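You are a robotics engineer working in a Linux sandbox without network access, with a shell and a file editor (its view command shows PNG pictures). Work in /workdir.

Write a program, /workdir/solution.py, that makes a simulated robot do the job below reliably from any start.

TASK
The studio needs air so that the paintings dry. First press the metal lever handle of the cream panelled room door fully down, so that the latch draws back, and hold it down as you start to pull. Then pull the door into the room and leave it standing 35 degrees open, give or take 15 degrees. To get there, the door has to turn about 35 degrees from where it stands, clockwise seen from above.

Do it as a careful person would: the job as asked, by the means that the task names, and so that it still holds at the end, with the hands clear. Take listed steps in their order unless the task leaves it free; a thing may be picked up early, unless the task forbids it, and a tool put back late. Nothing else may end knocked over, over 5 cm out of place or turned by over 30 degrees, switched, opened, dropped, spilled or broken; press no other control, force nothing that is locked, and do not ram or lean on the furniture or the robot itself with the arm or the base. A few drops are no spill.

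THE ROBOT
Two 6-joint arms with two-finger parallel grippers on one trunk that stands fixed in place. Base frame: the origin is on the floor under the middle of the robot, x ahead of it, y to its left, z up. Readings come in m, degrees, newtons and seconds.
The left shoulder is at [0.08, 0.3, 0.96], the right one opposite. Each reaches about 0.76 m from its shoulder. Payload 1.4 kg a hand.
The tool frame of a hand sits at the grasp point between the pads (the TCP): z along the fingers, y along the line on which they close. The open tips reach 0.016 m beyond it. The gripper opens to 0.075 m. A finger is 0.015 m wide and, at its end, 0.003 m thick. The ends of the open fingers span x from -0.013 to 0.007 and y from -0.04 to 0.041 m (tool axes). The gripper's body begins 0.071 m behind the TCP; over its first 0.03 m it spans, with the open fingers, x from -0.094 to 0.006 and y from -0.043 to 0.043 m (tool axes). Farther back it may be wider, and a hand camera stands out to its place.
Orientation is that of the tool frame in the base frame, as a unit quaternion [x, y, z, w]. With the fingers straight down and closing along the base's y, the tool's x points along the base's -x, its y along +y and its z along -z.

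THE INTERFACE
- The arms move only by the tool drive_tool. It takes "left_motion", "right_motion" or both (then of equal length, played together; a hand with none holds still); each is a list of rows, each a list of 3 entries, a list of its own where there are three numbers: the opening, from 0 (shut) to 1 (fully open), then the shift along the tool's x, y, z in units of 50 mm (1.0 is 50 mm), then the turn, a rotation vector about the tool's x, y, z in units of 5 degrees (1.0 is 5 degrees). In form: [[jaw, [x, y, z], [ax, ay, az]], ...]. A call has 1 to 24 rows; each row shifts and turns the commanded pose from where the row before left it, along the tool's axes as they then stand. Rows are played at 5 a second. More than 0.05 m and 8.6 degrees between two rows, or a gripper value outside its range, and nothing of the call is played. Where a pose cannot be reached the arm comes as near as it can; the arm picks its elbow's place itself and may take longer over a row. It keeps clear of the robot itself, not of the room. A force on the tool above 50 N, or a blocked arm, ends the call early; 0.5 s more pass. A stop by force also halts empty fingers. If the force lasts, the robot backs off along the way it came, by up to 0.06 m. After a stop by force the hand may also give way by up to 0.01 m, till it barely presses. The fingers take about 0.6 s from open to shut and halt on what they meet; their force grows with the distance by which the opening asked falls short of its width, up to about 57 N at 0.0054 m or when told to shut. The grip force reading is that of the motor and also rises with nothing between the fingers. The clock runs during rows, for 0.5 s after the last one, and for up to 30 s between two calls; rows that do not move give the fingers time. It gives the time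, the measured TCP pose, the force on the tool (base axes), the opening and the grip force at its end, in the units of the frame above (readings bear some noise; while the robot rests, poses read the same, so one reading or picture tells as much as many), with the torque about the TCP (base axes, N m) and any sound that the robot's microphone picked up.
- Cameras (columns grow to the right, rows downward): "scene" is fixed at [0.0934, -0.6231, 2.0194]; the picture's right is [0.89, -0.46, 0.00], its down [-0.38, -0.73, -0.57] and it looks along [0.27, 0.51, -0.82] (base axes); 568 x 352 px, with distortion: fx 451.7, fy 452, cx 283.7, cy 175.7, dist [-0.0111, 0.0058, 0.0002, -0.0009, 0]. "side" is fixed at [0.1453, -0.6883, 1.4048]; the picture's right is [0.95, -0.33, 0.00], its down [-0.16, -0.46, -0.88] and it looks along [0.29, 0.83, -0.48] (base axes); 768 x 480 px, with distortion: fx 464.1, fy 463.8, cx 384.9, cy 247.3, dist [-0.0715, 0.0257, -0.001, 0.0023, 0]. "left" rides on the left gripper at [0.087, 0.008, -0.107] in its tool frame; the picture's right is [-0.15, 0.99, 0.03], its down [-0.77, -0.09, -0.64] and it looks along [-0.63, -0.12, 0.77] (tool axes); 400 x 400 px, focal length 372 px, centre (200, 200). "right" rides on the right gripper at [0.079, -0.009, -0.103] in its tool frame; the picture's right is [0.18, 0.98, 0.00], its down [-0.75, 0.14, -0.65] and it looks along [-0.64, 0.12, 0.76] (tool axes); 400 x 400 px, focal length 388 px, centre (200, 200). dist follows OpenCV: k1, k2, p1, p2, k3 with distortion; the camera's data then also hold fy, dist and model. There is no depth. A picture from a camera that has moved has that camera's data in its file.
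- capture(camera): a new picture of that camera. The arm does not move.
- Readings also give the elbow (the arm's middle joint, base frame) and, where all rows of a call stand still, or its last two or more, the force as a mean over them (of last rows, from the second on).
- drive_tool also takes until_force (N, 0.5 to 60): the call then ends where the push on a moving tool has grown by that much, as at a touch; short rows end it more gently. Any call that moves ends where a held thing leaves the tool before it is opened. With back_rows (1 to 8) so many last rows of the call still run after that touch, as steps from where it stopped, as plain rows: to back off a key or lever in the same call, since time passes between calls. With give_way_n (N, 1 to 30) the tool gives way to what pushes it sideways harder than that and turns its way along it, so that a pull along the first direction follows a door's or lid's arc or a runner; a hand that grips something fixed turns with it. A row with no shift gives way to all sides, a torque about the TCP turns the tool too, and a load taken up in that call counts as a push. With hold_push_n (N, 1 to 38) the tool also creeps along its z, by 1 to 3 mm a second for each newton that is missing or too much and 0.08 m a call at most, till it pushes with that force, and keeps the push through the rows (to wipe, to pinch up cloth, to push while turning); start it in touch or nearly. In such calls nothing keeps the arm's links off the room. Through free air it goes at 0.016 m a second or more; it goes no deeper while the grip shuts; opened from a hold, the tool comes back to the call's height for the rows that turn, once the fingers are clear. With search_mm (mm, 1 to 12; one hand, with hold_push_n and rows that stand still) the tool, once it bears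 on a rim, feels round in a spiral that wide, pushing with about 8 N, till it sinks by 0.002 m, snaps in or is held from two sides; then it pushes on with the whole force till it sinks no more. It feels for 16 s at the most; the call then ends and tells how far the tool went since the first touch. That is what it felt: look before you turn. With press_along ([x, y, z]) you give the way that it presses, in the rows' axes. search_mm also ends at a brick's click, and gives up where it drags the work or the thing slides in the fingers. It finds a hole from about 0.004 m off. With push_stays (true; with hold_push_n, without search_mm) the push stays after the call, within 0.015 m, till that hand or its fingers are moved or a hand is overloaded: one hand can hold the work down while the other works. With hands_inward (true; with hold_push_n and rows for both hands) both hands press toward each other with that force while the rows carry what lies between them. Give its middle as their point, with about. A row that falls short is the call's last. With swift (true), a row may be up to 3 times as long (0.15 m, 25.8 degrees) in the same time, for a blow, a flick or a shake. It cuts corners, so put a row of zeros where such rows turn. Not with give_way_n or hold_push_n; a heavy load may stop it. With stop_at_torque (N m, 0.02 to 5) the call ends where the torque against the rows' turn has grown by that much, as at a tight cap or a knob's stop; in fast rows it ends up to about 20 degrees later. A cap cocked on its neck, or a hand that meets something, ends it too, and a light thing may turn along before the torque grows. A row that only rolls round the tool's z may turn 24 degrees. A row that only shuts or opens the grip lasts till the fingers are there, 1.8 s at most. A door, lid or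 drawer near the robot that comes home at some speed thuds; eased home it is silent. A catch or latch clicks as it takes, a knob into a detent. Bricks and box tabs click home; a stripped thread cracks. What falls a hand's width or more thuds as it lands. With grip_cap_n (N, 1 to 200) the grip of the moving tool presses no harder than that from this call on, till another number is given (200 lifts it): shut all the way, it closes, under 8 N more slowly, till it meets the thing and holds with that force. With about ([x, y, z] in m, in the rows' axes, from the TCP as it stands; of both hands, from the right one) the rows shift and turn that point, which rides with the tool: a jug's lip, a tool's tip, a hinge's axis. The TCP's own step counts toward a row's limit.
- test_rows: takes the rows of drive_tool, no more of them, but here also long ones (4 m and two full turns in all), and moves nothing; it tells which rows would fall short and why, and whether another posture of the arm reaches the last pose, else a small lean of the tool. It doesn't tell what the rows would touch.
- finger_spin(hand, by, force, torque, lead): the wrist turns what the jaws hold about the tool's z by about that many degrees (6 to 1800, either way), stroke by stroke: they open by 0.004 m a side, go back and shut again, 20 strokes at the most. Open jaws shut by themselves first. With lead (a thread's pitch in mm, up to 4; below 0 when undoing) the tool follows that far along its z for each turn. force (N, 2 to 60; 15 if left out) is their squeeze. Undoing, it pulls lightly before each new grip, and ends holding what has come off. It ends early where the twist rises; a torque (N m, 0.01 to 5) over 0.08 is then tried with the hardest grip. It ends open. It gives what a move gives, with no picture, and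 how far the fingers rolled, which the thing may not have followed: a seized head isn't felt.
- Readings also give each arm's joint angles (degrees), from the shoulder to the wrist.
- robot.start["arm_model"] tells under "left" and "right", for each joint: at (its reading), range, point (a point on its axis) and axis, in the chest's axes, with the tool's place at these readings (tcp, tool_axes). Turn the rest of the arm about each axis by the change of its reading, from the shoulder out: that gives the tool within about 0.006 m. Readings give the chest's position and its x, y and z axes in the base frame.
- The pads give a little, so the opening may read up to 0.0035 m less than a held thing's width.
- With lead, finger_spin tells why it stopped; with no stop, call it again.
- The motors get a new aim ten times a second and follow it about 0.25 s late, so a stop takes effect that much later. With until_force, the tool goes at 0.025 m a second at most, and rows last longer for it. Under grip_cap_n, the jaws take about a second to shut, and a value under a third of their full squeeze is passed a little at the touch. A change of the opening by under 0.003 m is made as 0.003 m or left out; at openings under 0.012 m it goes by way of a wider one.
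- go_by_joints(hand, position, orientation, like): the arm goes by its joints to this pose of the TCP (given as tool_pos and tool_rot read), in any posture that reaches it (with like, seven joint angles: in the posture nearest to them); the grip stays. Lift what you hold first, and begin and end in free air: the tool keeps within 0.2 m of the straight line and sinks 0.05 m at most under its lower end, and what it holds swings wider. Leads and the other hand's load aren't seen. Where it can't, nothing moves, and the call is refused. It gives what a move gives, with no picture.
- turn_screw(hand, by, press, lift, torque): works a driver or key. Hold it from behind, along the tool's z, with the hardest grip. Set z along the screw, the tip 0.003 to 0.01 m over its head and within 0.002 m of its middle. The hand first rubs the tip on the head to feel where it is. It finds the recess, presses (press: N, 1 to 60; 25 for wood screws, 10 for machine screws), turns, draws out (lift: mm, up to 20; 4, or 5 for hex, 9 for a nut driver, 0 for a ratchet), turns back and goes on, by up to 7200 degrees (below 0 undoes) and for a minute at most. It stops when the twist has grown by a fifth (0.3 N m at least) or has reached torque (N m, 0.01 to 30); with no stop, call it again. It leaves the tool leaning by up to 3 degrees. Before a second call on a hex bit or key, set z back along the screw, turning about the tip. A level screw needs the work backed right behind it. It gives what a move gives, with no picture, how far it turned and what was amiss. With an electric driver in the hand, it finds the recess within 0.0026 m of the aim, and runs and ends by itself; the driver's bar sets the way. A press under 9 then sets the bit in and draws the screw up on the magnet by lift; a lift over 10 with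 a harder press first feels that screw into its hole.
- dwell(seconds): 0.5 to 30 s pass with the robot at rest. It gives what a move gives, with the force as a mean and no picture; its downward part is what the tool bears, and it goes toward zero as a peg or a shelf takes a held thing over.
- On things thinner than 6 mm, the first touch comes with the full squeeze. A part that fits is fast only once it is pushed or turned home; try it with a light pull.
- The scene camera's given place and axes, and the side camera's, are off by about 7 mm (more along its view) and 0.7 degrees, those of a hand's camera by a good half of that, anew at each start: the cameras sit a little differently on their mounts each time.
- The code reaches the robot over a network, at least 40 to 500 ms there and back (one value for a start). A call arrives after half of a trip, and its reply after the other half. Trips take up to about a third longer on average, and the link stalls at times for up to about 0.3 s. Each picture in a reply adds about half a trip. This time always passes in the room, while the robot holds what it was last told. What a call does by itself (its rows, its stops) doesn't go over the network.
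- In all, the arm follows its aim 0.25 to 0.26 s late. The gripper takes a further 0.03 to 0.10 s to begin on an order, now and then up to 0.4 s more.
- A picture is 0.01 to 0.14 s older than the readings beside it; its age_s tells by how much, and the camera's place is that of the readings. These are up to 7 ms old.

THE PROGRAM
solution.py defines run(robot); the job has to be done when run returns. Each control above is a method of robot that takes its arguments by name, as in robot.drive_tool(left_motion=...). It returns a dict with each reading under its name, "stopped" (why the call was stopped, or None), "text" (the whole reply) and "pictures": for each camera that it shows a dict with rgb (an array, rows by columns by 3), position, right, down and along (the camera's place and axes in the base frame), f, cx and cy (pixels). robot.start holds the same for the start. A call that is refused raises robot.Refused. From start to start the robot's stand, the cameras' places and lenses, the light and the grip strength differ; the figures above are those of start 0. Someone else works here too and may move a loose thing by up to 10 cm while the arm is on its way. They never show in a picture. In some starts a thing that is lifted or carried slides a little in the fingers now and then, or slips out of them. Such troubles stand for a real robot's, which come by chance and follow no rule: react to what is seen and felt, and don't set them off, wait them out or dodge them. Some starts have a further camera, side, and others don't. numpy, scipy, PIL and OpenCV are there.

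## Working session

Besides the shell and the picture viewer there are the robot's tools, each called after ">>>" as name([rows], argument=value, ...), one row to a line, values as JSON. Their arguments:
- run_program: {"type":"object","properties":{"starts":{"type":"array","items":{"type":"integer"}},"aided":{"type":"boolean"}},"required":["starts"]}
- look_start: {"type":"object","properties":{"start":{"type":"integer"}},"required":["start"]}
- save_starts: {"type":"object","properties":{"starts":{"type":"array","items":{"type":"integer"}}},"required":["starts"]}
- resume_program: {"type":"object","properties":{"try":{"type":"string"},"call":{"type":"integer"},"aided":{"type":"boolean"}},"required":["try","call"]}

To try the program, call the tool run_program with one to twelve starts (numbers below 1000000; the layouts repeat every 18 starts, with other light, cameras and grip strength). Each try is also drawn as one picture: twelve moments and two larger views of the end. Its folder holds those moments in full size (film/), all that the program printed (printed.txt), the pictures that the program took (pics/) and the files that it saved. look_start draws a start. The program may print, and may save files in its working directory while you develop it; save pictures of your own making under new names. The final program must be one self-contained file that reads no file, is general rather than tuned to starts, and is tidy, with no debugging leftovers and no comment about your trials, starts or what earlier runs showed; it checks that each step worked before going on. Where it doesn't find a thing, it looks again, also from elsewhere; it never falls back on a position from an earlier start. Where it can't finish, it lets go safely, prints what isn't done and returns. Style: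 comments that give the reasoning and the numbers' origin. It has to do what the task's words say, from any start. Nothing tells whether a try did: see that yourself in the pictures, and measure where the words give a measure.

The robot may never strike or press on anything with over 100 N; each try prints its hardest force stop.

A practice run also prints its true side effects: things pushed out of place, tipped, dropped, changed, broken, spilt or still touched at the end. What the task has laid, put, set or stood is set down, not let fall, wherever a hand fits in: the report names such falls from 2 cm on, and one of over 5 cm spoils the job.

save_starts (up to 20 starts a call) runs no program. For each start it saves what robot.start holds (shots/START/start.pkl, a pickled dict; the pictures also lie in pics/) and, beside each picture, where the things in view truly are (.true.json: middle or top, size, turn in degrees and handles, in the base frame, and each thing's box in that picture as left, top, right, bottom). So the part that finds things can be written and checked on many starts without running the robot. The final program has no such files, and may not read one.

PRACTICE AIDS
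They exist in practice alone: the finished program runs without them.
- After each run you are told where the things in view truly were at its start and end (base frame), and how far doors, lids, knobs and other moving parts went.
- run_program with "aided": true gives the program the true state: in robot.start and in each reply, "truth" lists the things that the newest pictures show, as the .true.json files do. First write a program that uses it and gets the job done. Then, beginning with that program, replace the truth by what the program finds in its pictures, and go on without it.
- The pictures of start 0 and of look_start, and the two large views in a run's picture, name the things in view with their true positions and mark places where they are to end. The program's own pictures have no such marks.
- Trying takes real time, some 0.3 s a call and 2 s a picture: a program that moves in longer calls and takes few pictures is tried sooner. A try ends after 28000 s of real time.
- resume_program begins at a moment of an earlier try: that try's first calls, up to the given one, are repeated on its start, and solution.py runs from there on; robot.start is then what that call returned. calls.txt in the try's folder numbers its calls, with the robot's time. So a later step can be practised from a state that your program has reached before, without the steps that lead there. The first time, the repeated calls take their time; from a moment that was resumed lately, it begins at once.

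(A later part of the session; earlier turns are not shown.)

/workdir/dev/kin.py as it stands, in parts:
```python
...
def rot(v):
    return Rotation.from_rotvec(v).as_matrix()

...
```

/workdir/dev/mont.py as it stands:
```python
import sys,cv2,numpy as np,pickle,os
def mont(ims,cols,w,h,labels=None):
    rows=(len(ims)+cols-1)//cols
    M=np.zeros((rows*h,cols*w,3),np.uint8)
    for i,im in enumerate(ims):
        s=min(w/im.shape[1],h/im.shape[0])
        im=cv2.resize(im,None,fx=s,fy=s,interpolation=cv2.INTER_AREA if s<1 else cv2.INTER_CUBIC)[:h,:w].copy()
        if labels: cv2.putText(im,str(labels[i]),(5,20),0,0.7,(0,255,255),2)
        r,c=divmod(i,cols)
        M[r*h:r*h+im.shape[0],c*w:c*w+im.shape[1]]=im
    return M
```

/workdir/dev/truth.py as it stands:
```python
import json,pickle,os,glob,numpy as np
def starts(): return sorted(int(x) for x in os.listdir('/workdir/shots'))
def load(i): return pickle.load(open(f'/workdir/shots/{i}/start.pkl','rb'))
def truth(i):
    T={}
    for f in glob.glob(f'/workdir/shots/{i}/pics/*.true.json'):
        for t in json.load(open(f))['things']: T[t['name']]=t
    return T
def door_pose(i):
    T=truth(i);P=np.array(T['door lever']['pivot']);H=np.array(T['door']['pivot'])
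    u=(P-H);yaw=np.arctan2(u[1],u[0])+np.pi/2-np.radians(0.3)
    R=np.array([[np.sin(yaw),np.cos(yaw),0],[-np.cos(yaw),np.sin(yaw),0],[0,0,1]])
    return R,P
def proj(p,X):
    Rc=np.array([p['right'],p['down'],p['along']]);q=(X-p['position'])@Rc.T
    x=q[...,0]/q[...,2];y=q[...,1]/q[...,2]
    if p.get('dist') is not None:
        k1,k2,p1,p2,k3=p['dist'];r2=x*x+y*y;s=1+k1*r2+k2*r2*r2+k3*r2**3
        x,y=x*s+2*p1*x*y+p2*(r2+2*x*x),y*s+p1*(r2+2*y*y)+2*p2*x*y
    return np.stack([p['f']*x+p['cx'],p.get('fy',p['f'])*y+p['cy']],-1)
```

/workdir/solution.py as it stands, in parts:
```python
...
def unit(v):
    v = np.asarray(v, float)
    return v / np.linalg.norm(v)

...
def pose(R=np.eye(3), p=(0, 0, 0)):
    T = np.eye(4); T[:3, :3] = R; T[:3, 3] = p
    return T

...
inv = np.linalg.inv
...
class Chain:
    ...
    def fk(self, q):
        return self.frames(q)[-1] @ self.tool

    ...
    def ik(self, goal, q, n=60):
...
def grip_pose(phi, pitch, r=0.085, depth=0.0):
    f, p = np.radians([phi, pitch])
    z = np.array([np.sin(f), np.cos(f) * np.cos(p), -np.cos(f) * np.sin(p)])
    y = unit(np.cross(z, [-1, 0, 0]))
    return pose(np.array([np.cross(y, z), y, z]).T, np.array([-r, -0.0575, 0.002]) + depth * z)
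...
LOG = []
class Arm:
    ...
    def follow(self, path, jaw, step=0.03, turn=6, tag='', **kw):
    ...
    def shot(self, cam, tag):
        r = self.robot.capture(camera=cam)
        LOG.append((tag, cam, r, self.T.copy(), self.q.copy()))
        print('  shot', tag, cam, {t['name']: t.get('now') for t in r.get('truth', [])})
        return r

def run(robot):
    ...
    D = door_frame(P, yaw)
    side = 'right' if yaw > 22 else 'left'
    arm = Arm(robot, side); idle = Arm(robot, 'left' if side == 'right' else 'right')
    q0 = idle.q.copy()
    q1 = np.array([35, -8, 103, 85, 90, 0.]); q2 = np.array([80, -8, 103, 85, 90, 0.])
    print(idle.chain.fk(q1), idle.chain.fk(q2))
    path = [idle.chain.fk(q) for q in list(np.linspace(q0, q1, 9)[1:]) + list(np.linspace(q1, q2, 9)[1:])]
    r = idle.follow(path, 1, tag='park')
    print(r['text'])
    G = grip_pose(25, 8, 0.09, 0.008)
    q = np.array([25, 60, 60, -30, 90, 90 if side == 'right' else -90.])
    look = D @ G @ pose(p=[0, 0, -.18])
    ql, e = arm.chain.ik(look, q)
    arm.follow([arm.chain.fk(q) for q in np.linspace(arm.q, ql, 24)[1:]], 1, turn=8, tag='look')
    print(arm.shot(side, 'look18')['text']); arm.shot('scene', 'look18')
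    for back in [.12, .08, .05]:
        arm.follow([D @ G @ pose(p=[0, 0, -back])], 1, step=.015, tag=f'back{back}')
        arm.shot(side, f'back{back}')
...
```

View /workdir/runs/003_start0/film.png

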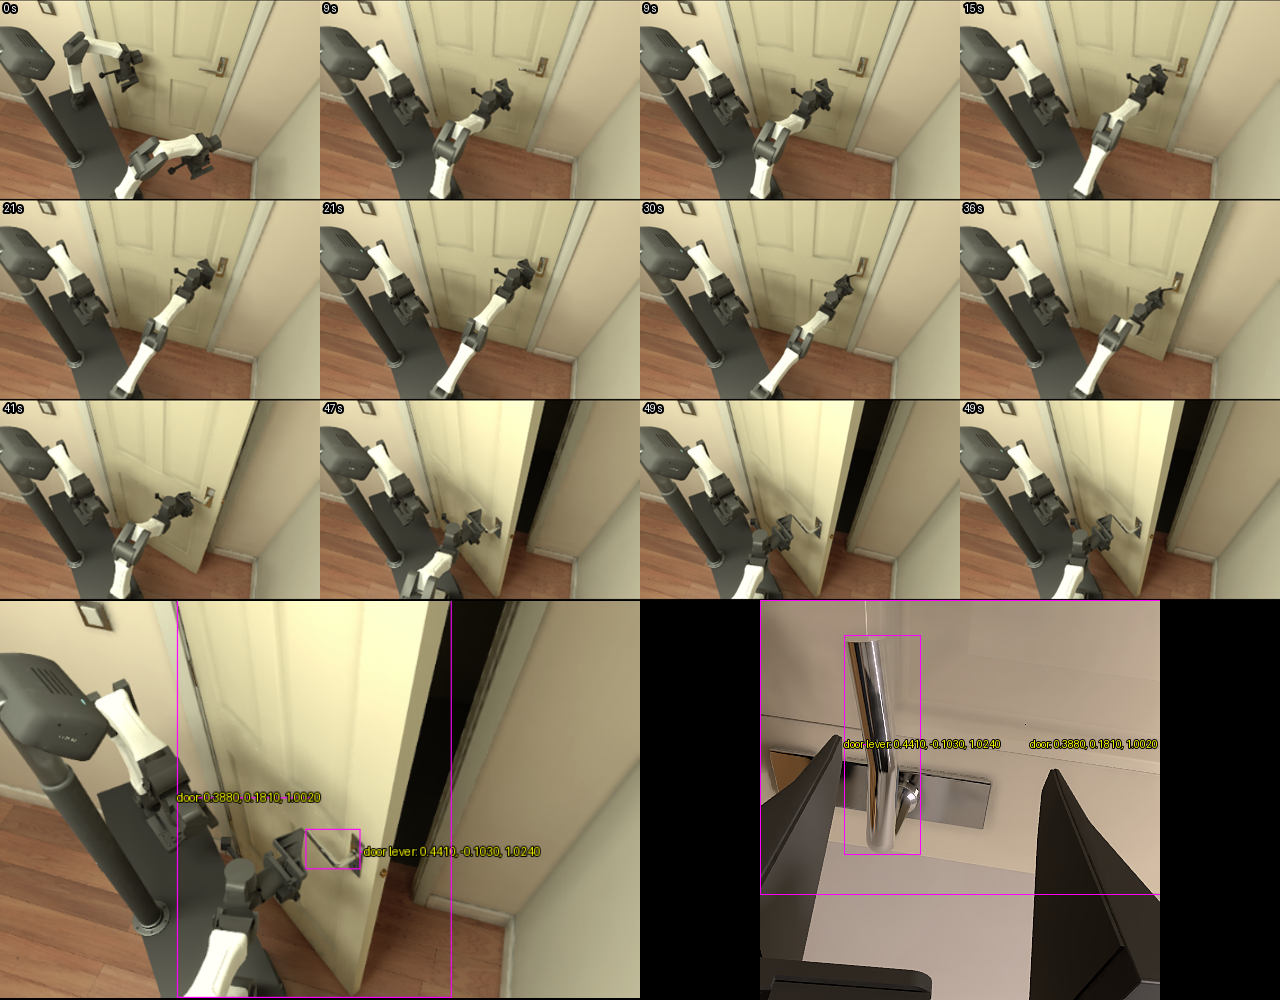

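```bash
cd /workdir && cat > dev/showlog.py <<'E'
import sys;sys.path.insert(0,'/workdir/dev')
from mont import *
L=pickle.load(open(sys.argv[1]+'/log.pkl','rb'))
tags=sys.argv[2].split(',') if len(sys.argv)>2 else None
S=[(t,r['pictures'][c]['rgb'][...,::-1]) for t,c,r,T,q in L if c in('left','right') and (tags is None or t in tags)]
cv2.imwrite('/workdir/dev/hand.png',mont([s[1] for s in S],4,400,400,[s[0] for s in S]))
E
python3 dev/showlog.py runs/003_start0 look18,back0.12,back0.08,back0.05,at,closed,press10,press30,press50,press60,pull8,pull35
```

```text
(no output)
```

View /workdir/dev/hand.png

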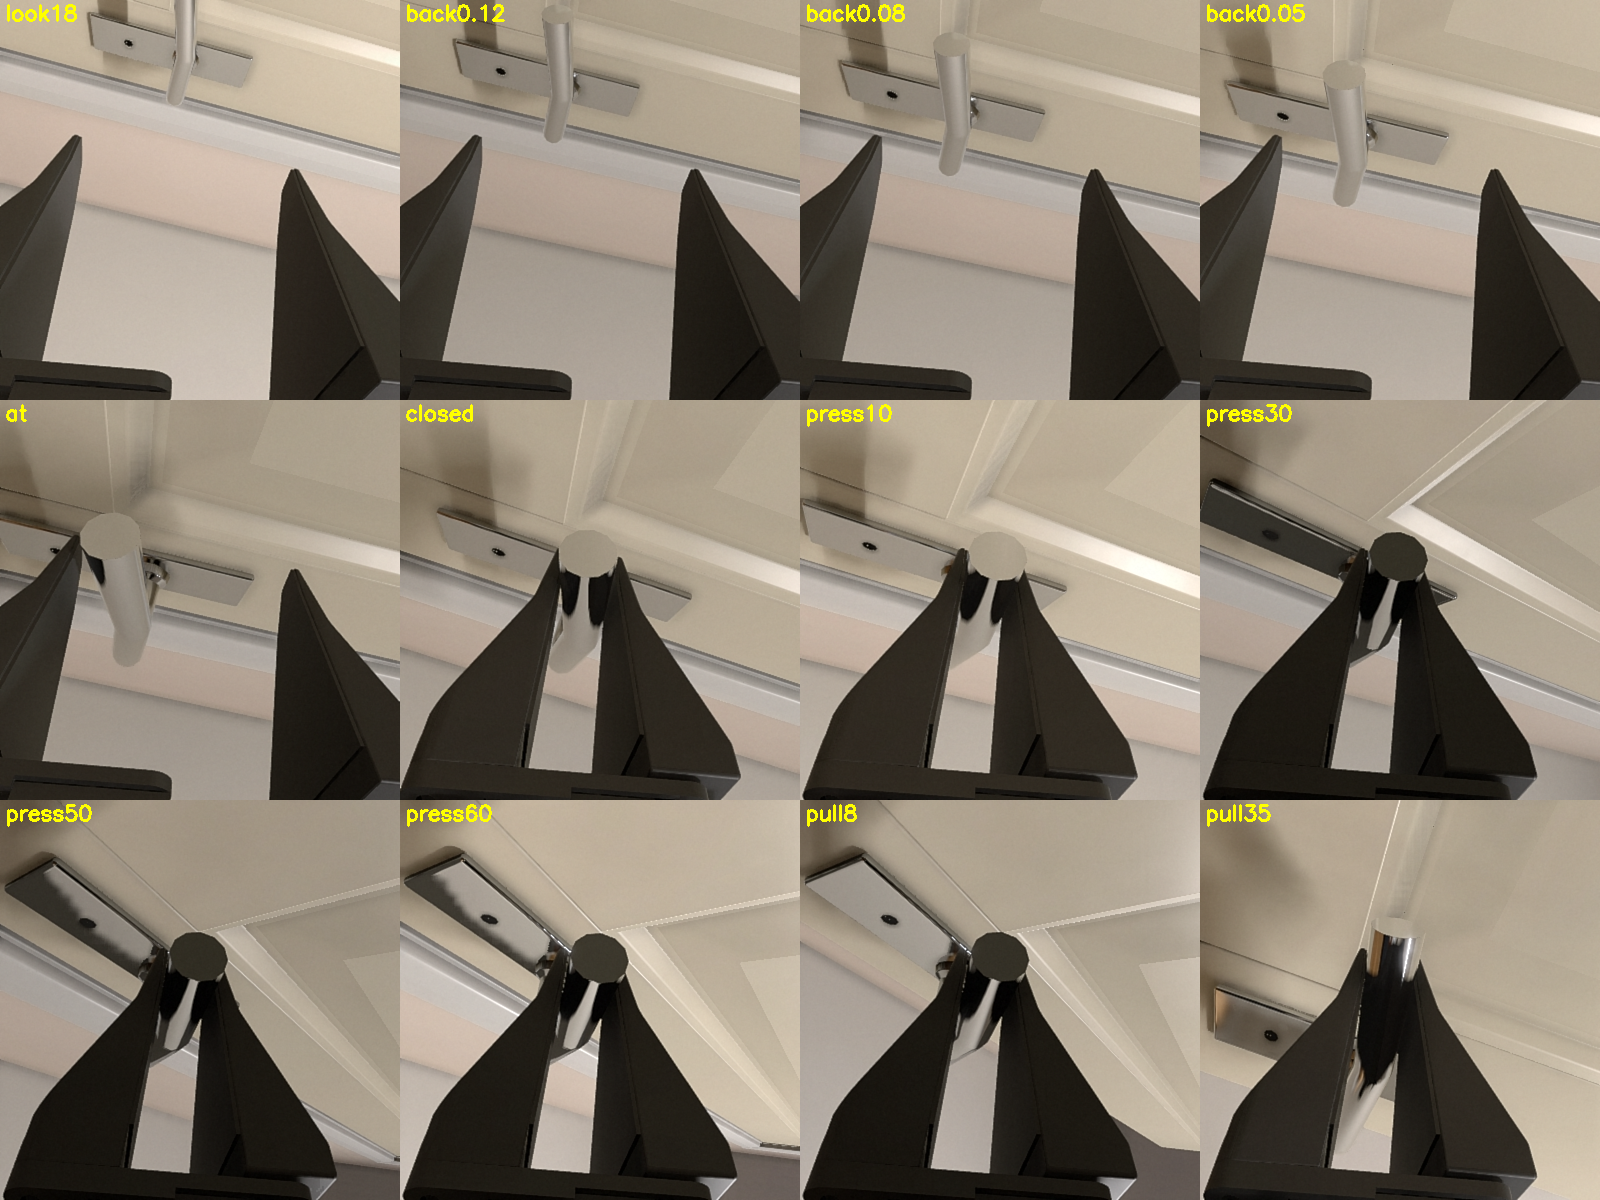

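```bash
cd /workdir && python3 - <<'E'
s=open('solution.py').read()
open('dev/exp1.py','w').write(s)
a=s.index("    G = grip_pose(25, 8")
s=s[:a]+'''    p = robot.start['pictures'][side]
    C = inv(arm.T) @ pose(np.array([p['right'], p['down'], p['along']]).T, p['position'])
    def aim(eye, at, down):
        z = unit(np.array(at) - eye); x = unit(np.cross(down, z))
        return D @ pose(np.array([x, np.cross(z, x), z]).T, eye) @ inv(C)
    views = [aim([-.1, -.45, 0.0], [-.05, 0, .1], [0, 0, 1]), aim([-.05, -.30, 0.02], [-.03, 0, .03], [0, 0, 1]), aim([-.05, -.2, .17], [-.04, 0, .03], [0, 0, 1]),
             aim([.12, -.28, 0.02], [-.0, 0, .03], [0, 0, 1]), aim([.06, -.18, .05], [.06, 0, -.45], [0, 1, 0]), aim([-.2, -.35, .05], [-.2, 0, -.45], [0, 1, 0]), aim([-.2, -.25, 0.0], [-.03, 0, .03], [0, 0, 1])]
    views += [grip_pose(f, 2, .085) @ pose(p=[x, 0, -b]) for f, b, x in [(-20, .14, .04), (-10, .1, .02), (0, .1, .02), (10, .1, .02), (10, .05, 0), (20, .05, 0), (30, .05, 0)]]
    for i, V in enumerate(views):
        ql, e = arm.chain.ik(V, np.array([25, 40, 90, 0, 90, 0 if i < 7 else 90.]))
        print(i, ql, e)
        n = int(np.abs(ql - arm.q).max() / 5) + 3
        arm.follow([arm.chain.fk(q) for q in np.linspace(arm.q, ql, n)[1:]], 1, turn=8, tag='look')
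        arm.shot(side, f'v{i}')
    pickle.dump(LOG, open('log.pkl', 'wb'))
'''
s=s.replace("    print(r['text'])\n","")
open('solution.py','w').write(s)
E
```

```text
(no output)
```

>>> run_program(starts=[4], aided=true)

```text
start 4: the program ran to its end; ended at 54 s after 30 calls; force stops 0; side effects: none; picture: runs/004_start4/film.png
truly, at the start (base frame, m): door lever middle [0.77, 0.086, 1.015], turned to -0.0 degrees (shut 0.0, open 40.0); door middle [0.574, 0.298, 0.993], turned to 0.0 degrees (shut 0.0, open 100.0)
truly, at the end (base frame, m): door lever middle [0.77, 0.086, 1.015], turned to -0.0 degrees (shut 0.0, open 40.0); door middle [0.574, 0.298, 0.993], turned to 0.0 degrees (shut 0.0, open 100.0)
truly, parts that move: door lever turns from 0 (shut) to 40 (open) degrees: -0 at the start, -0 to -0 on the way, -0 at the end; door turns from 0 (shut) to 100 (open) degrees: 0 at the start, 0 to 0 on the way, 0 at the end
6 -4.2 -4.1  5.5  3.5  0. ] F [ 0.9 -0.2  1.2] M [-0.06, -0.02, -0.07] open 0.0749 0.1 {'door lever': -0.0, 'door': 0.0} []
  shot v7 right {'door lever': -0.0, 'door': 0.0}
8 [ 68.212 118.     96.803 -56.103  61.165  39.456] 0.46626242711404897
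look t 38.3 pos [ 0.133 -0.045  0.398] err mm [93.8 24.8  1.5] deg [ 2.4 -5.4 -2.3] 
    q [ 52.9 112.2  90.9 -40.4  61.   22.6] dq [-15.3  -5.8  -5.9  15.7  -0.2 -16.9] F [ 0.3 -1.8 -2.1] M [0.02, 0.02, 0.01] open 0.0749 0.1 {'door lever': -0.0, 'door': 0.0} []
  shot v8 right {'door lever': -0.0, 'door': 0.0}
9 [ 74.264 118.     96.998 -59.159  67.207  50.347] 0.47489073296780965
look t 41.0 pos [ 0.159 -0.018  0.402] err mm [130.2  41.    8.3] deg [ 1.7 -7.1 -4.7] 
    q [ 53.7 109.8  88.9 -39.4  65.1  26.7] dq [-20.6  -8.2  -8.1  19.8  -2.1 -23.6] F [ 0.7 -0.3  1. ] M [0.0, 0.05, 0.06] open 0.0749 0.0 {'door lever': -0.0, 'door': 0.0} []
  shot v9 right {'door lever': -0.0, 'door': 0.0}
10 [ 82.16  118.     96.411 -60.852  74.389  61.717] 0.48062615389547253
look t 44.2 pos [0.187 0.013 0.406] err mm [175.2  59.2  15.3] deg [ 0.9 -8.8 -7.6] 
    q [ 54.4 108.5  84.6 -37.2  69.4  29.4] dq [-27.8  -9.5 -11.8  23.7  -5.  -32.3] F [ 0.7 -1.2  2.1] M [0.04, -0.01, 0.05] open 0.0749 0.0 {'door lever': -0.0, 'door': 0.0} []
  shot v10 right {'door lever': -0.0, 'door': 0.0}
11 [ 85.624 118.     92.6   -59.991  78.989  66.856] 0.4628274742911793
look t 47.7 pos [0.225 0.061 0.414] err mm [215.5  78.2  27.7] deg [  1.2 -10.3 -10.5] 
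    q [ 55.  108.   75.8 -32.4  72.5  30.3] dq [-30.6 -10.  -16.8  27.6  -6.5 -36.6] F [1.  0.3 0.9] M [-0.04, 0.09, 0.06] open 0.0749 0.1 {'door lever': -0.0, 'door': 0.0} []
  shot v11 right {'door lever': -0.0, 'door': 0.0}
12 [ 92.092 118.     91.62  -59.55   87.061  77.043] 0.4645463341437222
look t 51.5 pos [0.276 0.109 0.424] err mm [278.4 116.2  41.6] deg [  0.5 -11.4 -15.7] 
    q [ 54.8 109.4  61.3 -22.9  77.   30. ] dq [-37.3  -8.6 -30.3  36.7 -10.1 -47. ] F [ 0.   0.1 -1.2] M [0.01, 0.01, 0.07] open 0.0749 0.1 {'door lever': -0.0, 'door': 0.0} []
  shot v12 right {'door lever': -0.0, 'door': 0.0}
13 [ 99.982 118.     88.453 -58.071  96.471  88.769] 0.4651485080592571
look t 53.6 pos [0.362 0.18  0.484] err mm [383.  164.1 102.4] deg [ -1.3 -11.3 -26.3] 
    q [ 52.4 113.3  30.5  -1.1  77.5  23.7] dq [-47.6  -4.7 -58.   57.  -19.  -65.1] F [-5.7 -8.3  8.9] M [0.11, 0.01, -0.03] open 0.0749 0.0 {'door lever': -0.0, 'door': 0.0} []
  shot v13 right {'door lever': -0.0, 'door': 0.0}
```

```bash
cd /workdir && python3 dev/showlog.py runs/004_start4 v0,v1,v2,v3,v4,v5,v6; sed -n 9,40p runs/004_start4/printed.txt | cut -c1-150 | grep -v shot
```

```text
    q [ 79.7  -8.5 103.6  84.8  89.7  -0.4] dq [-0.3 -0.5  0.6 -0.2 -0.3 -0.4] F [-0.5  5.1 -3.6] M [0.02, -0.02, -0.08] open 0.0749 0.1 {'door lever'
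0 [ 17.132   4.197 107.877   8.753  69.086  -3.242] 6.292280757777074e-07
look t 7.0 pos [ 0.489 -0.111  1.029] err mm [ 2.  -1.8 -1.9] deg [0.5 0.5 0.5] 
    q [ 17.    4.7 107.4   9.3  69.5  -3. ] dq [-0.1  0.5 -0.5  0.5  0.4  0.2] F [ 1.7  0.  -1.4] M [0.06, 0.0, 0.0] open 0.0749 0.0 {'door lever': -0
1 [20.312 59.911 16.    54.547 71.736 -5.438] 0.005151822918678111
look t 12.3 pos [ 0.625 -0.042  1.03 ] err mm [-0.2 -2.1  4.2] deg [ 0.2 -0.5  0.3] 
    q [20.1 56.8 21.4 51.6 71.6 -5.2] dq [-0.2 -2.9  4.9 -2.7 -0.1  0.2] F [-7.8 -3.3 -1.6] M [0.03, -0.09, 0.03] open 0.0749 0.0 {'door lever': -0.0,
2 [25.308 56.411 16.    59.356 82.352 -3.651] 0.16044796919274767
look t 14.2 pos [ 0.599 -0.024  1.043] err mm [ 1.2 -0.4 -2. ] deg [-0.3 -0.1  0. ] 
    q [25.1 54.9 19.6 57.2 82.  -3.8] dq [-0.2 -0.9  2.4 -1.5 -0.4 -0.2] F [ 0.5 -0.5 -1.8] M [0.04, -0.04, 0.05] open 0.0749 0.1 {'door lever': -0.0,
3 [  8.056  64.493  16.     49.048  47.721 -28.774] 0.0704906523072328
look t 17.0 pos [ 0.666 -0.116  1.016] err mm [-2.8  0.4  7.3] deg [ 0.4 -0.1 -0.1] 
    q [  8.2  61.   21.5  46.6  48.1 -28.4] dq [ 0.1 -3.2  4.9 -2.2  0.4  0.4] F [-9.  -0.1 -0.3] M [-0.03, 0.02, -0.05] open 0.0749 0.0 {'door lever'
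4 [ 19.96   69.698  16.     71.239  96.203 -21.81 ] 0.20049758700245415
look t 20.4 pos [ 0.604 -0.14   0.904] err mm [3.  0.2 8.8] deg [ 0.3 -1.4  0.1] 
    q [ 19.8  67.9  17.9  69.7  95.8 -22. ] dq [-0.2 -1.3  1.  -1.  -0.4 -0.2] F [ 0.4 -0.4  2.3] M [0.03, 0.01, 0.04] open 0.0749 0.1 {'door lever': 
5 [37.225 57.226 29.453 88.    86.326  1.761] 0.048238544541855284
look t 23.9 pos [ 0.421 -0.014  0.929] err mm [ 0.5 -2.4 -5.2] deg [ 0.3  0.5 -0. ] 
    q [37.1 57.  31.2 87.  86.6  1.5] dq [-0.1 -0.2  1.7 -1.   0.3 -0.3] F [11.5  7.3  2.7] M [-0.08, 0.02, 0.05] open 0.0749 0.1 {'door lever': -0.0,
6 [ 36.042  51.347  36.894  39.275 108.135  22.901] 1.8577379167649287e-06
look t 27.2 pos [0.591 0.045 1.006] err mm [-1.4  1.4 -9.3] deg [-0.2  0.9 -0.4] 
    q [ 36.1  51.5  38.2  38.6 107.7  22.7] dq [ 0.1  0.2  1.1 -0.6 -0.4 -0.2] F [11.6  8.7  3.8] M [-0.05, 0.12, 0.06] open 0.0749 0.1 {'door lever':
7 [ 52.73  118.     99.738 -49.456  53.765  19.171] 0.46602475583536207
look t 36.5 pos [ 0.109 -0.076  0.4  ] err mm [45.4 37.4 -1.3] deg [ 2.6 -4.3 -0.3] 
    q [ 51.1 113.8  95.6 -44.   57.3  19.2] dq [-1.6 -4.2 -4.1  5.5  3.5  0. ] F [ 0.9 -0.2  1.2] M [-0.06, -0.02, -0.07] open 0.0749 0.1 {'door lever
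```

View /workdir/dev/hand.png

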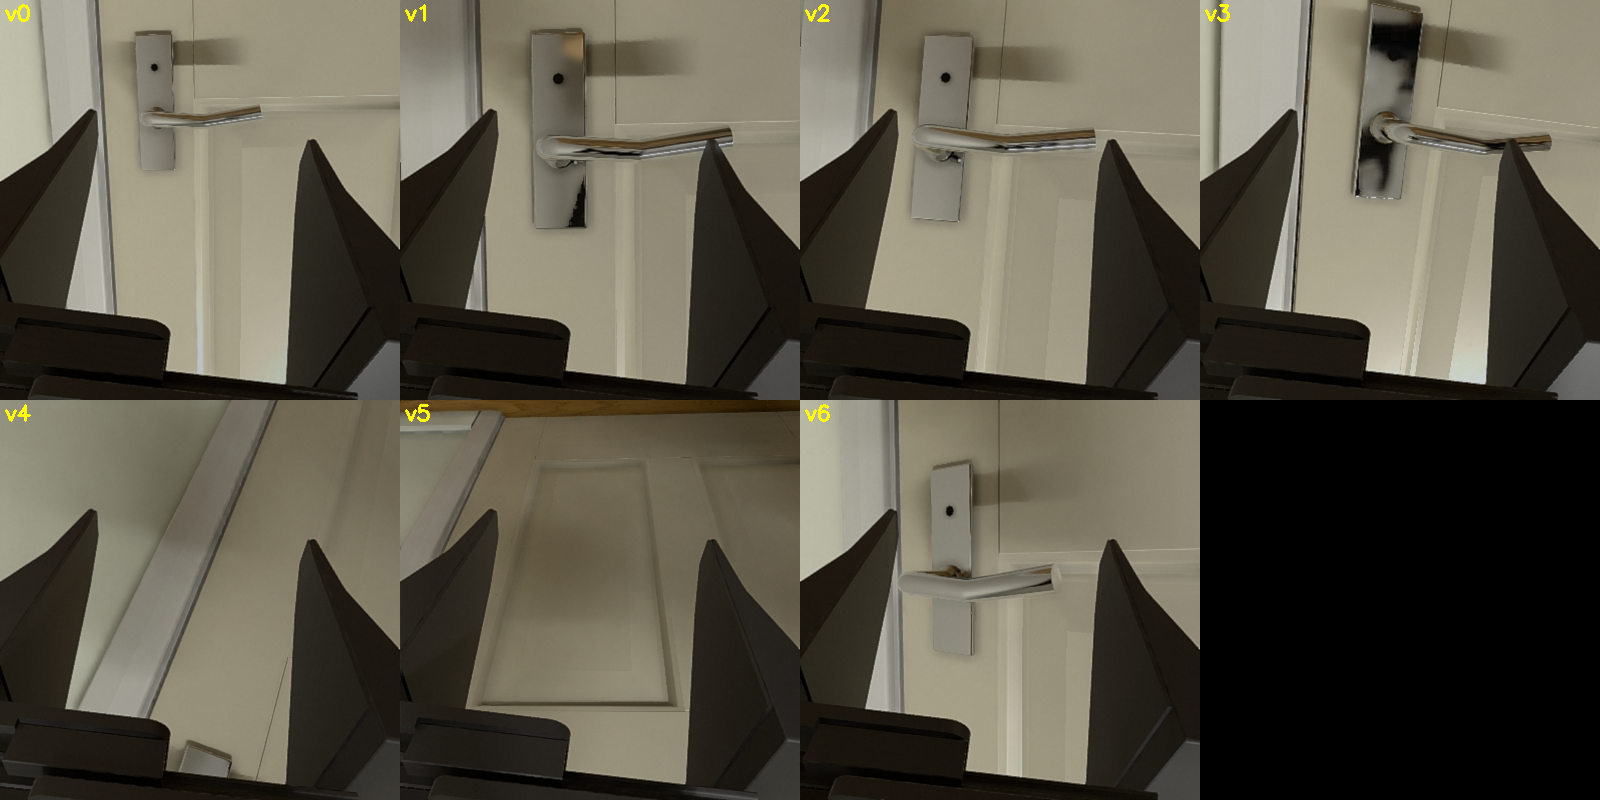

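```bash
cd /workdir && cat > dev/ba0.py <<'E'
import sys;sys.path.insert(0,'dev')
from truth import *
from kin import *
from mont import *
from scipy.optimize import least_squares
np.set_printoptions(precision=4,suppress=True,linewidth=200)
A={t:(r['pictures'][c],4) for t,c,r,T,q in pickle.load(open('runs/004_start4/log.pkl','rb'))}
A.update({t:(r['pictures'][c],0) for t,c,r,T,q in pickle.load(open('runs/003_start0/log.pkl','rb')) if c=='right'})
# BR, BL, TR, TL (R = latch side), keyhole, bend, kink, end, stile/rail corner
obs={'v0':[(136,35),(171,34),(141,170),(175,169),(154,67),(146,119),(204,120),(261,111),(194,99)],
'v1':[(132,33),(183,33),(134,228),(185,228),(158,78),(146,148),(240,151),(333,137),(216,124)],
'v2':[(125,36),(173,37),(111,219),(158,221),(145,77),(123,135),(209,143),(295,139),(197,123)],
'v3':[(172,2),(222,12),(155,196),(201,198),None,(202,132),(282,147),(351,142),(238,107)],
'v6':[(130,66),(171,64),(133,251),(171,255),(149,111),(108,181),(166,189),(256,178),(199,153)],
'back0.08':[(40,87),(45,66),(237,134),(244,113),(92,94),(149,166),(157,133),(152,44),None],
'back0.05':[(24,108),(29,87),(240,163),(247,137),(83,116),(144,194),(151,162),(144,75),(136,58)],
}
def pts(m):
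    w,zb,zt,zk,l1,z1,l2,z2,xs,zr=m;d=0.0585;t=.004
    return np.array([[w,-t,zb],[-w,-t,zb],[w,-t,zt],[-w,-t,zt],[0,-t,zk],[0,-d,0],[-l1,-d,z1],[-l2,-d,z2],[xs,0,zr]])
m0=np.array([.02,-.095,.055,-.057,.06,.004,.12,-.003,-.045,-.02])
def res(x):
    R=[]
    for k,(t,o) in enumerate(obs.items()):
        p,s=A[t];D=pose(*door_pose(s))@pose(rot(x[10+6*k:13+6*k]),x[13+6*k:16+6*k])
        uv=proj(p,pts(x[:10])@D[:3,:3].T+D[:3,3])-.5
        R+=[uv[j]-o[j] for j in range(9) if o[j]]
        R.append(x[10+6*k:16+6*k]/[.06,.06,.06,.01,.01,.01])
    return np.concatenate(R)
s=least_squares(res,np.r_[m0,np.zeros(6*len(obs))],loss='soft_l1')
print(s.x[:10]);print(s.x[10:].reshape(-1,6)*[57.3,57.3,57.3,1e3,1e3,1e3]);print(np.sqrt(np.mean(s.fun**2)))
pickle.dump({t:(A[t][0],pose(*door_pose(A[t][1]))@pose(rot(s.x[10+6*k:13+6*k]),s.x[13+6*k:16+6*k])) for k,t in enumerate(obs)},open('dev/handviews.pkl','wb'))
ims=[cv2.resize(A[t][0]['rgb'][:260,:330,::-1],None,fx=2.4,fy=2.4,interpolation=cv2.INTER_CUBIC) for t in ['v0','back0.12']]
cv2.imwrite('dev/z.png',np.hstack(ims))
E
python3 dev/ba0.py
```

```text
[ 0.0191 -0.0886  0.059  -0.0552  0.0578  0.0024  0.1151 -0.0047 -0.0438 -0.0207]
[[-0.2183 -0.8366 -2.2519  5.9318  4.0733  1.2061]
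 [-0.5094 -0.5747 -2.1694  3.7379  0.3885  0.954 ]
 [-0.0245 -0.9245 -4.049   5.2942  2.5902  1.9313]
 [ 0.0122 -1.1439 -0.4219  6.856   1.1114  0.5688]
 [-0.1838 -0.3088 -1.9386  8.6045 -4.7633  3.759 ]
 [-2.6799  0.0955 -0.0687  5.5602  1.9547 -9.0841]
 [-1.451   0.5849  0.5607  3.1158  0.4301 -7.0556]]
2.9517259239410425
```

View /workdir/dev/z.png

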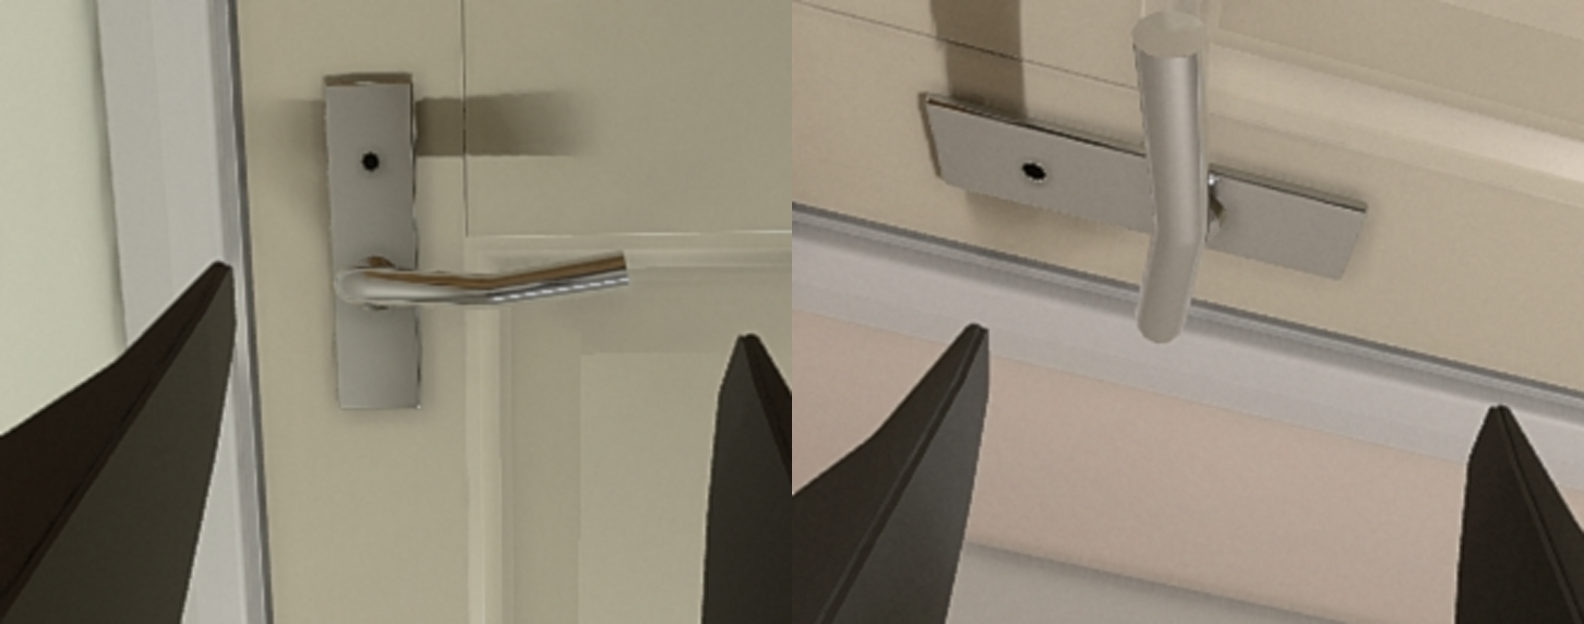

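```bash
cd /workdir && cat > dev/vis.py <<'E'
import cv2
from kin import *

M0 = dict(w=.02, zb=-.09, zt=.06, tp=.004, zk=-.056, rk=.004, d=.0595, l1=.058, z1=.003, l2=.117, z2=-.004, r0=.009, r1=.0085, r2=.008,
          xe=.06, xs=-.044, zr=-.021, zr2=-.21, zp=-.79, xm1=-.278, xm2=-.378, xh=-.718, xs2=-.612, zf=-1.015,
          xa=.069, ya=-.012, xo=.128, yo=-.02, xw=.475, yw=0., xl=-.785, zs=-.9, ys=-.016)

def model(m, near):
    """rows: point, tangent, radius, group"""
    globals().update(m)
    out = []
    def line(g, a, b, step, r=0.):
        a, b = np.array(a, float), np.array(b, float)
        n = max(2, int(round(np.linalg.norm(b - a) / step)))
        for s in (np.arange(n) + .5) / n:
            for rr in ([r, -r] if r else [0]):
                out.append([*(a + s * (b - a)), *unit(b - a), rr, g])
    f = .006 if near else .01
    N = lambda L, n: L / n
    line(0, [w, -tp, zb], [w, -tp, zt], (zt - zb) / round(.15 / f)); line(0, [-w, -tp, zb], [-w, -tp, zt], (zt - zb) / round(.15 / f))
    for z in zb, zt: line(0, [-w * .85, -tp, z], [w * .85, -tp, z], 1.7 * w / (10 if near else 4))
    if near:
        for a in np.arange(10) * np.pi / 5:
            out.append([rk * np.cos(a), -tp, zk + rk * np.sin(a), -np.sin(a), 0, np.cos(a), 0, 0])
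            out.append([-l2, -d + r2 * np.cos(a), z2 + r2 * np.sin(a), 0, -np.sin(a), np.cos(a), 0, 1])
    line(1, [0, -.025, 0], [0, -d + .01, 0], (d - .035) / 3, r0)
    line(1, [-.006, -d, 0], [-l1, -d, z1], (l1 - .006) / round(.052 / f), r1)
    line(1, [-l1, -d, z1], [-l2, -d, z2], (l2 - l1) / round(.06 / f), r2)
    lo, hi, s = (-.15, .15, .012) if near else (-.95, .55, .04)
    line(2, [xe, 0, lo], [xe, 0, hi], s)
    line(3, [xo, yo, lo], [xo, yo, hi], s)
    line(4, [xw, yw, -.85], [xw, yw, .55], .05)
    line(5, [xs, 0, lo], [xs, 0, hi], s * 1.5)
    line(6, [-.05, 0, zr], [-.27, 0, zr], s * .7)
    if near: line(7, [xa, ya, lo], [xa, ya, hi], s)
    else:
        line(8, [xh, 0, lo], [xh, 0, hi], s)
        line(9, [xl, yo, lo], [xl, yo, hi], s)
        line(10, [-.7, 0, zf], [.05, 0, zf], .02)
        for a, b in (-.05, -.27), (-.385, -.605):
            line(11, [a, 0, zr2], [b, 0, zr2], .03)
        line(12, [-.385, 0, zr], [-.605, 0, zr], .03)
        for x in xm1, xs2:
            line(13, [x, 0, -.78], [x, 0, -.22], .06); line(13, [x, 0, 0], [x, 0, .55], .06)
        line(14, [.15, ys, zf], [.44, ys, zf], .02)
        line(14, [-.8, ys, zf], [-1.3, ys, zf], .04)
    return np.array(out)

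class View:
    def __init__(self, pic):
        self.pic = pic
        self.T = pose(Rotation.from_matrix(np.array([pic['right'], pic['down'], pic['along']]).T).as_matrix(), pic['position'])
        self.img = cv2.GaussianBlur(np.log(pic['rgb'].astype(np.float32) + 25), (0, 0), .7)
        self.h, self.w = self.img.shape[:2]
    def pixels(self, q):
        p = self.pic
        z = np.maximum(q[..., 2], 1e-3)
        x, y = np.clip(q[..., 0] / z, -1.5, 1.5), np.clip(q[..., 1] / z, -1.5, 1.5)
        if p.get('dist') is not None:
            k1, k2, p1, p2, k3 = p['dist']; r2 = x * x + y * y; s = 1 + r2 * (k1 + r2 * (k2 + r2 * k3))
            x, y = x * s + 2 * p1 * x * y + p2 * (r2 + 2 * x * x), y * s + p1 * (r2 + 2 * y * y) + 2 * p2 * x * y
        return np.stack([p['f'] * x + p['cx'] - .5, p.get('fy', p['f']) * y + p['cy'] - .5], -1)
    def outline(self, E, D):
        C = inv(self.T) @ D
        q = E[:, :3] @ C[:3, :3].T + C[:3, 3]; t = E[:, 3:6] @ C[:3, :3].T
        s = np.cross(t, q); q = q + E[:, 6:7] * s / np.linalg.norm(s, axis=1, keepdims=True)
        uv = self.pixels(q); tt = self.pixels(q + 1e-3 * t) - uv
        tt /= np.linalg.norm(tt, axis=1, keepdims=True) + 1e-12
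        ok = (uv[:, 0] > 3) & (uv[:, 0] < self.w - 4) & (uv[:, 1] > 3) & (uv[:, 1] < self.h - 4)
        return uv, tt, ok
    def measure(self, uv, tt, sigma):
        n = tt[:, ::-1] * [1, -1]
        s = np.arange(-np.ceil(2.5 * sigma) - 1, np.ceil(2.5 * sigma) + 1.1, .5)
        P = (uv[:, None, None] + s[None, :, None, None] * n[:, None, None] + np.array([-2, -1, 0, 1, 2])[None, None, :, None] * tt[:, None, None]).astype(np.float32).reshape(len(uv), -1, 2)
        v = cv2.remap(self.img, P, None, cv2.INTER_LINEAR, borderMode=cv2.BORDER_REPLICATE).reshape(len(uv), len(s), 5, 3).mean(2)
        g = np.linalg.norm(v[:, 2:] - v[:, :-2], axis=2); s = s[1:-1]
        l = g * g / (g * g + .03 ** 2) * np.sqrt(g)
        pk = np.zeros_like(g, bool); pk[:, 1:-1] = (g[:, 1:-1] >= g[:, 2:]) & (g[:, 1:-1] >= g[:, :-2])
        W = l * pk * np.exp(-.5 * (s / sigma) ** 2)
        t = W.sum(1)
        return n, (W @ s) / (t + 1e-9), t / (t + .04)

def draw(v, E, D, scale=2):
    im = cv2.resize(v.pic['rgb'][..., ::-1], None, fx=scale, fy=scale, interpolation=cv2.INTER_CUBIC)
    uv, tt, ok = v.outline(E, D)
    for p in uv[ok]: cv2.circle(im, tuple(np.round(((p + .5) * scale - .5) * 8).astype(int)), 9, (255, 0, 255), -1, cv2.LINE_AA, 3)
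    return im
E
cat > dev/ba1.py <<'E'
import sys;sys.path.insert(0,'dev')
from truth import *
from vis import *
from mont import *
np.set_printoptions(precision=4,suppress=True,linewidth=200)
V=[]
for t,(p,D) in pickle.load(open('dev/handviews.pkl','rb')).items():
    V.append(dict(v=View(p),D0=D,near=True,x=np.zeros(6),name=t,sd=np.array([.05]*3+[.01]*3)))
for i in starts():
    d=load(i)
    for c in ['scene','side']:
        if c in d['pictures']: V.append(dict(v=View(d['pictures'][c]),D0=pose(*door_pose(i))@pose(p=[0,.002,0]),near=False,x=np.zeros(6),name=f'{i}{c}',sd=np.array([.009]*3+[.007]*3)))
def DD(o,x):
    d=pose(rot(x[:3]),x[3:])
    return o['D0']@d if o['near'] else o['v'].T@d@inv(o['v'].T)@o['D0']
m=dict(M0);keys=[k for k in m if k not in('xh',)]
for it,sig in enumerate([8,8,6,6,4,4,3,3,3,3,3,3,2,2,2,2,2,2,2,2,1.5,1.5,1.5,1.5,1.5,1.5,1.5,1.5]):
    Es={n:model(m,n) for n in (True,False)}
    dE={n:[model({**m,k:m[k]+1e-5},n) for k in keys] for n in (True,False)}
    S=np.eye(len(keys))/.005**2;b=np.array([M0[k]-m[k] for k in keys])/.005**2
    for o in V:
        v=o['v'];E=Es[o['near']];D=DD(o,o['x']);uv,tt,ok=v.outline(E,D)
        n,r,w=v.measure(uv,tt,min(sig,3) if o['near'] else sig);w=w*ok/sig**2*(1 if o['near'] else .3)
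        J=np.array([((v.outline(E,DD(o,o['x']+1e-5*e))[0]-uv)*n).sum(1)/1e-5 for e in np.eye(6)]).T
        H=J.T@(w[:,None]*J)+np.diag(1/o['sd']**2);g=J.T@(w*r)-o['x']/o['sd']**2
        o['H'],o['g'],o['B']=H,g,np.zeros((6,len(keys)))
        if it>=5:
            K=np.array([((v.outline(e,D)[0]-uv)*n).sum(1)/1e-5 for e in dE[o['near']]]).T
            B=J.T@(w[:,None]*K);o['B']=B
            S+=K.T@(w[:,None]*K)-B.T@np.linalg.solve(H,B);b+=K.T@(w*r)-B.T@np.linalg.solve(H,g)
    dm=np.linalg.solve(S,b)
    for k,d in zip(keys,dm): m[k]+=d
    for o in V:o['x']=o['x']+np.linalg.solve(o['H'],o['g']-o['B']@dm)
print({k:round(float(v),4) for k,v in m.items()})
X=np.array([o['x'] for o in V if not o['near']])*[57.3,57.3,57.3,1e3,1e3,1e3];print(X.mean(0),X.std(0))
pickle.dump((m,[(o['name'],o['v'].pic,DD(o,o['x']),o['near']) for o in V]),open('dev/ba1.pkl','wb'))
sel=[o for o in V if o['name'] in('v0','v1','v3','v6','back0.08','back0.05')]
cv2.imwrite('dev/z.png',mont([draw(o['v'],model(m,True),DD(o,o['x']))[:560,:720] for o in sel],3,600,467))
E
time python3 dev/ba1.py
```

```text
{'w': 0.02, 'zb': -0.0891, 'zt': 0.0589, 'tp': 0.0044, 'zk': -0.0548, 'rk': 0.0035, 'd': 0.059, 'l1': 0.0556, 'z1': 0.0032, 'l2': 0.1155, 'z2': -0.0046, 'r0': 0.008, 'r1': 0.0059, 'r2': 0.0046, 'xe': 0.0641, 'xs': -0.0425, 'zr': -0.0205, 'zr2': -0.2038, 'zp': -0.79, 'xm1': -0.2747, 'xm2': -0.378, 'xh': -0.718, 'xs2': -0.6035, 'zf': -1.0139, 'xa': 0.062, 'ya': -0.0138, 'xo': 0.1227, 'yo': -0.0143, 'xw': 0.4728, 'yw': -0.0048, 'xl': -0.7772, 'zs': -0.9, 'ys': -0.0198}
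[-0.0077  0.0013  0.0026  0.2025  0.6787 -1.8528] [0.3614 0.3542 0.2842 2.8679 3.0151 5.3931]
real	0m22.062s
user	0m21.907s
sys	0m0.474s
```

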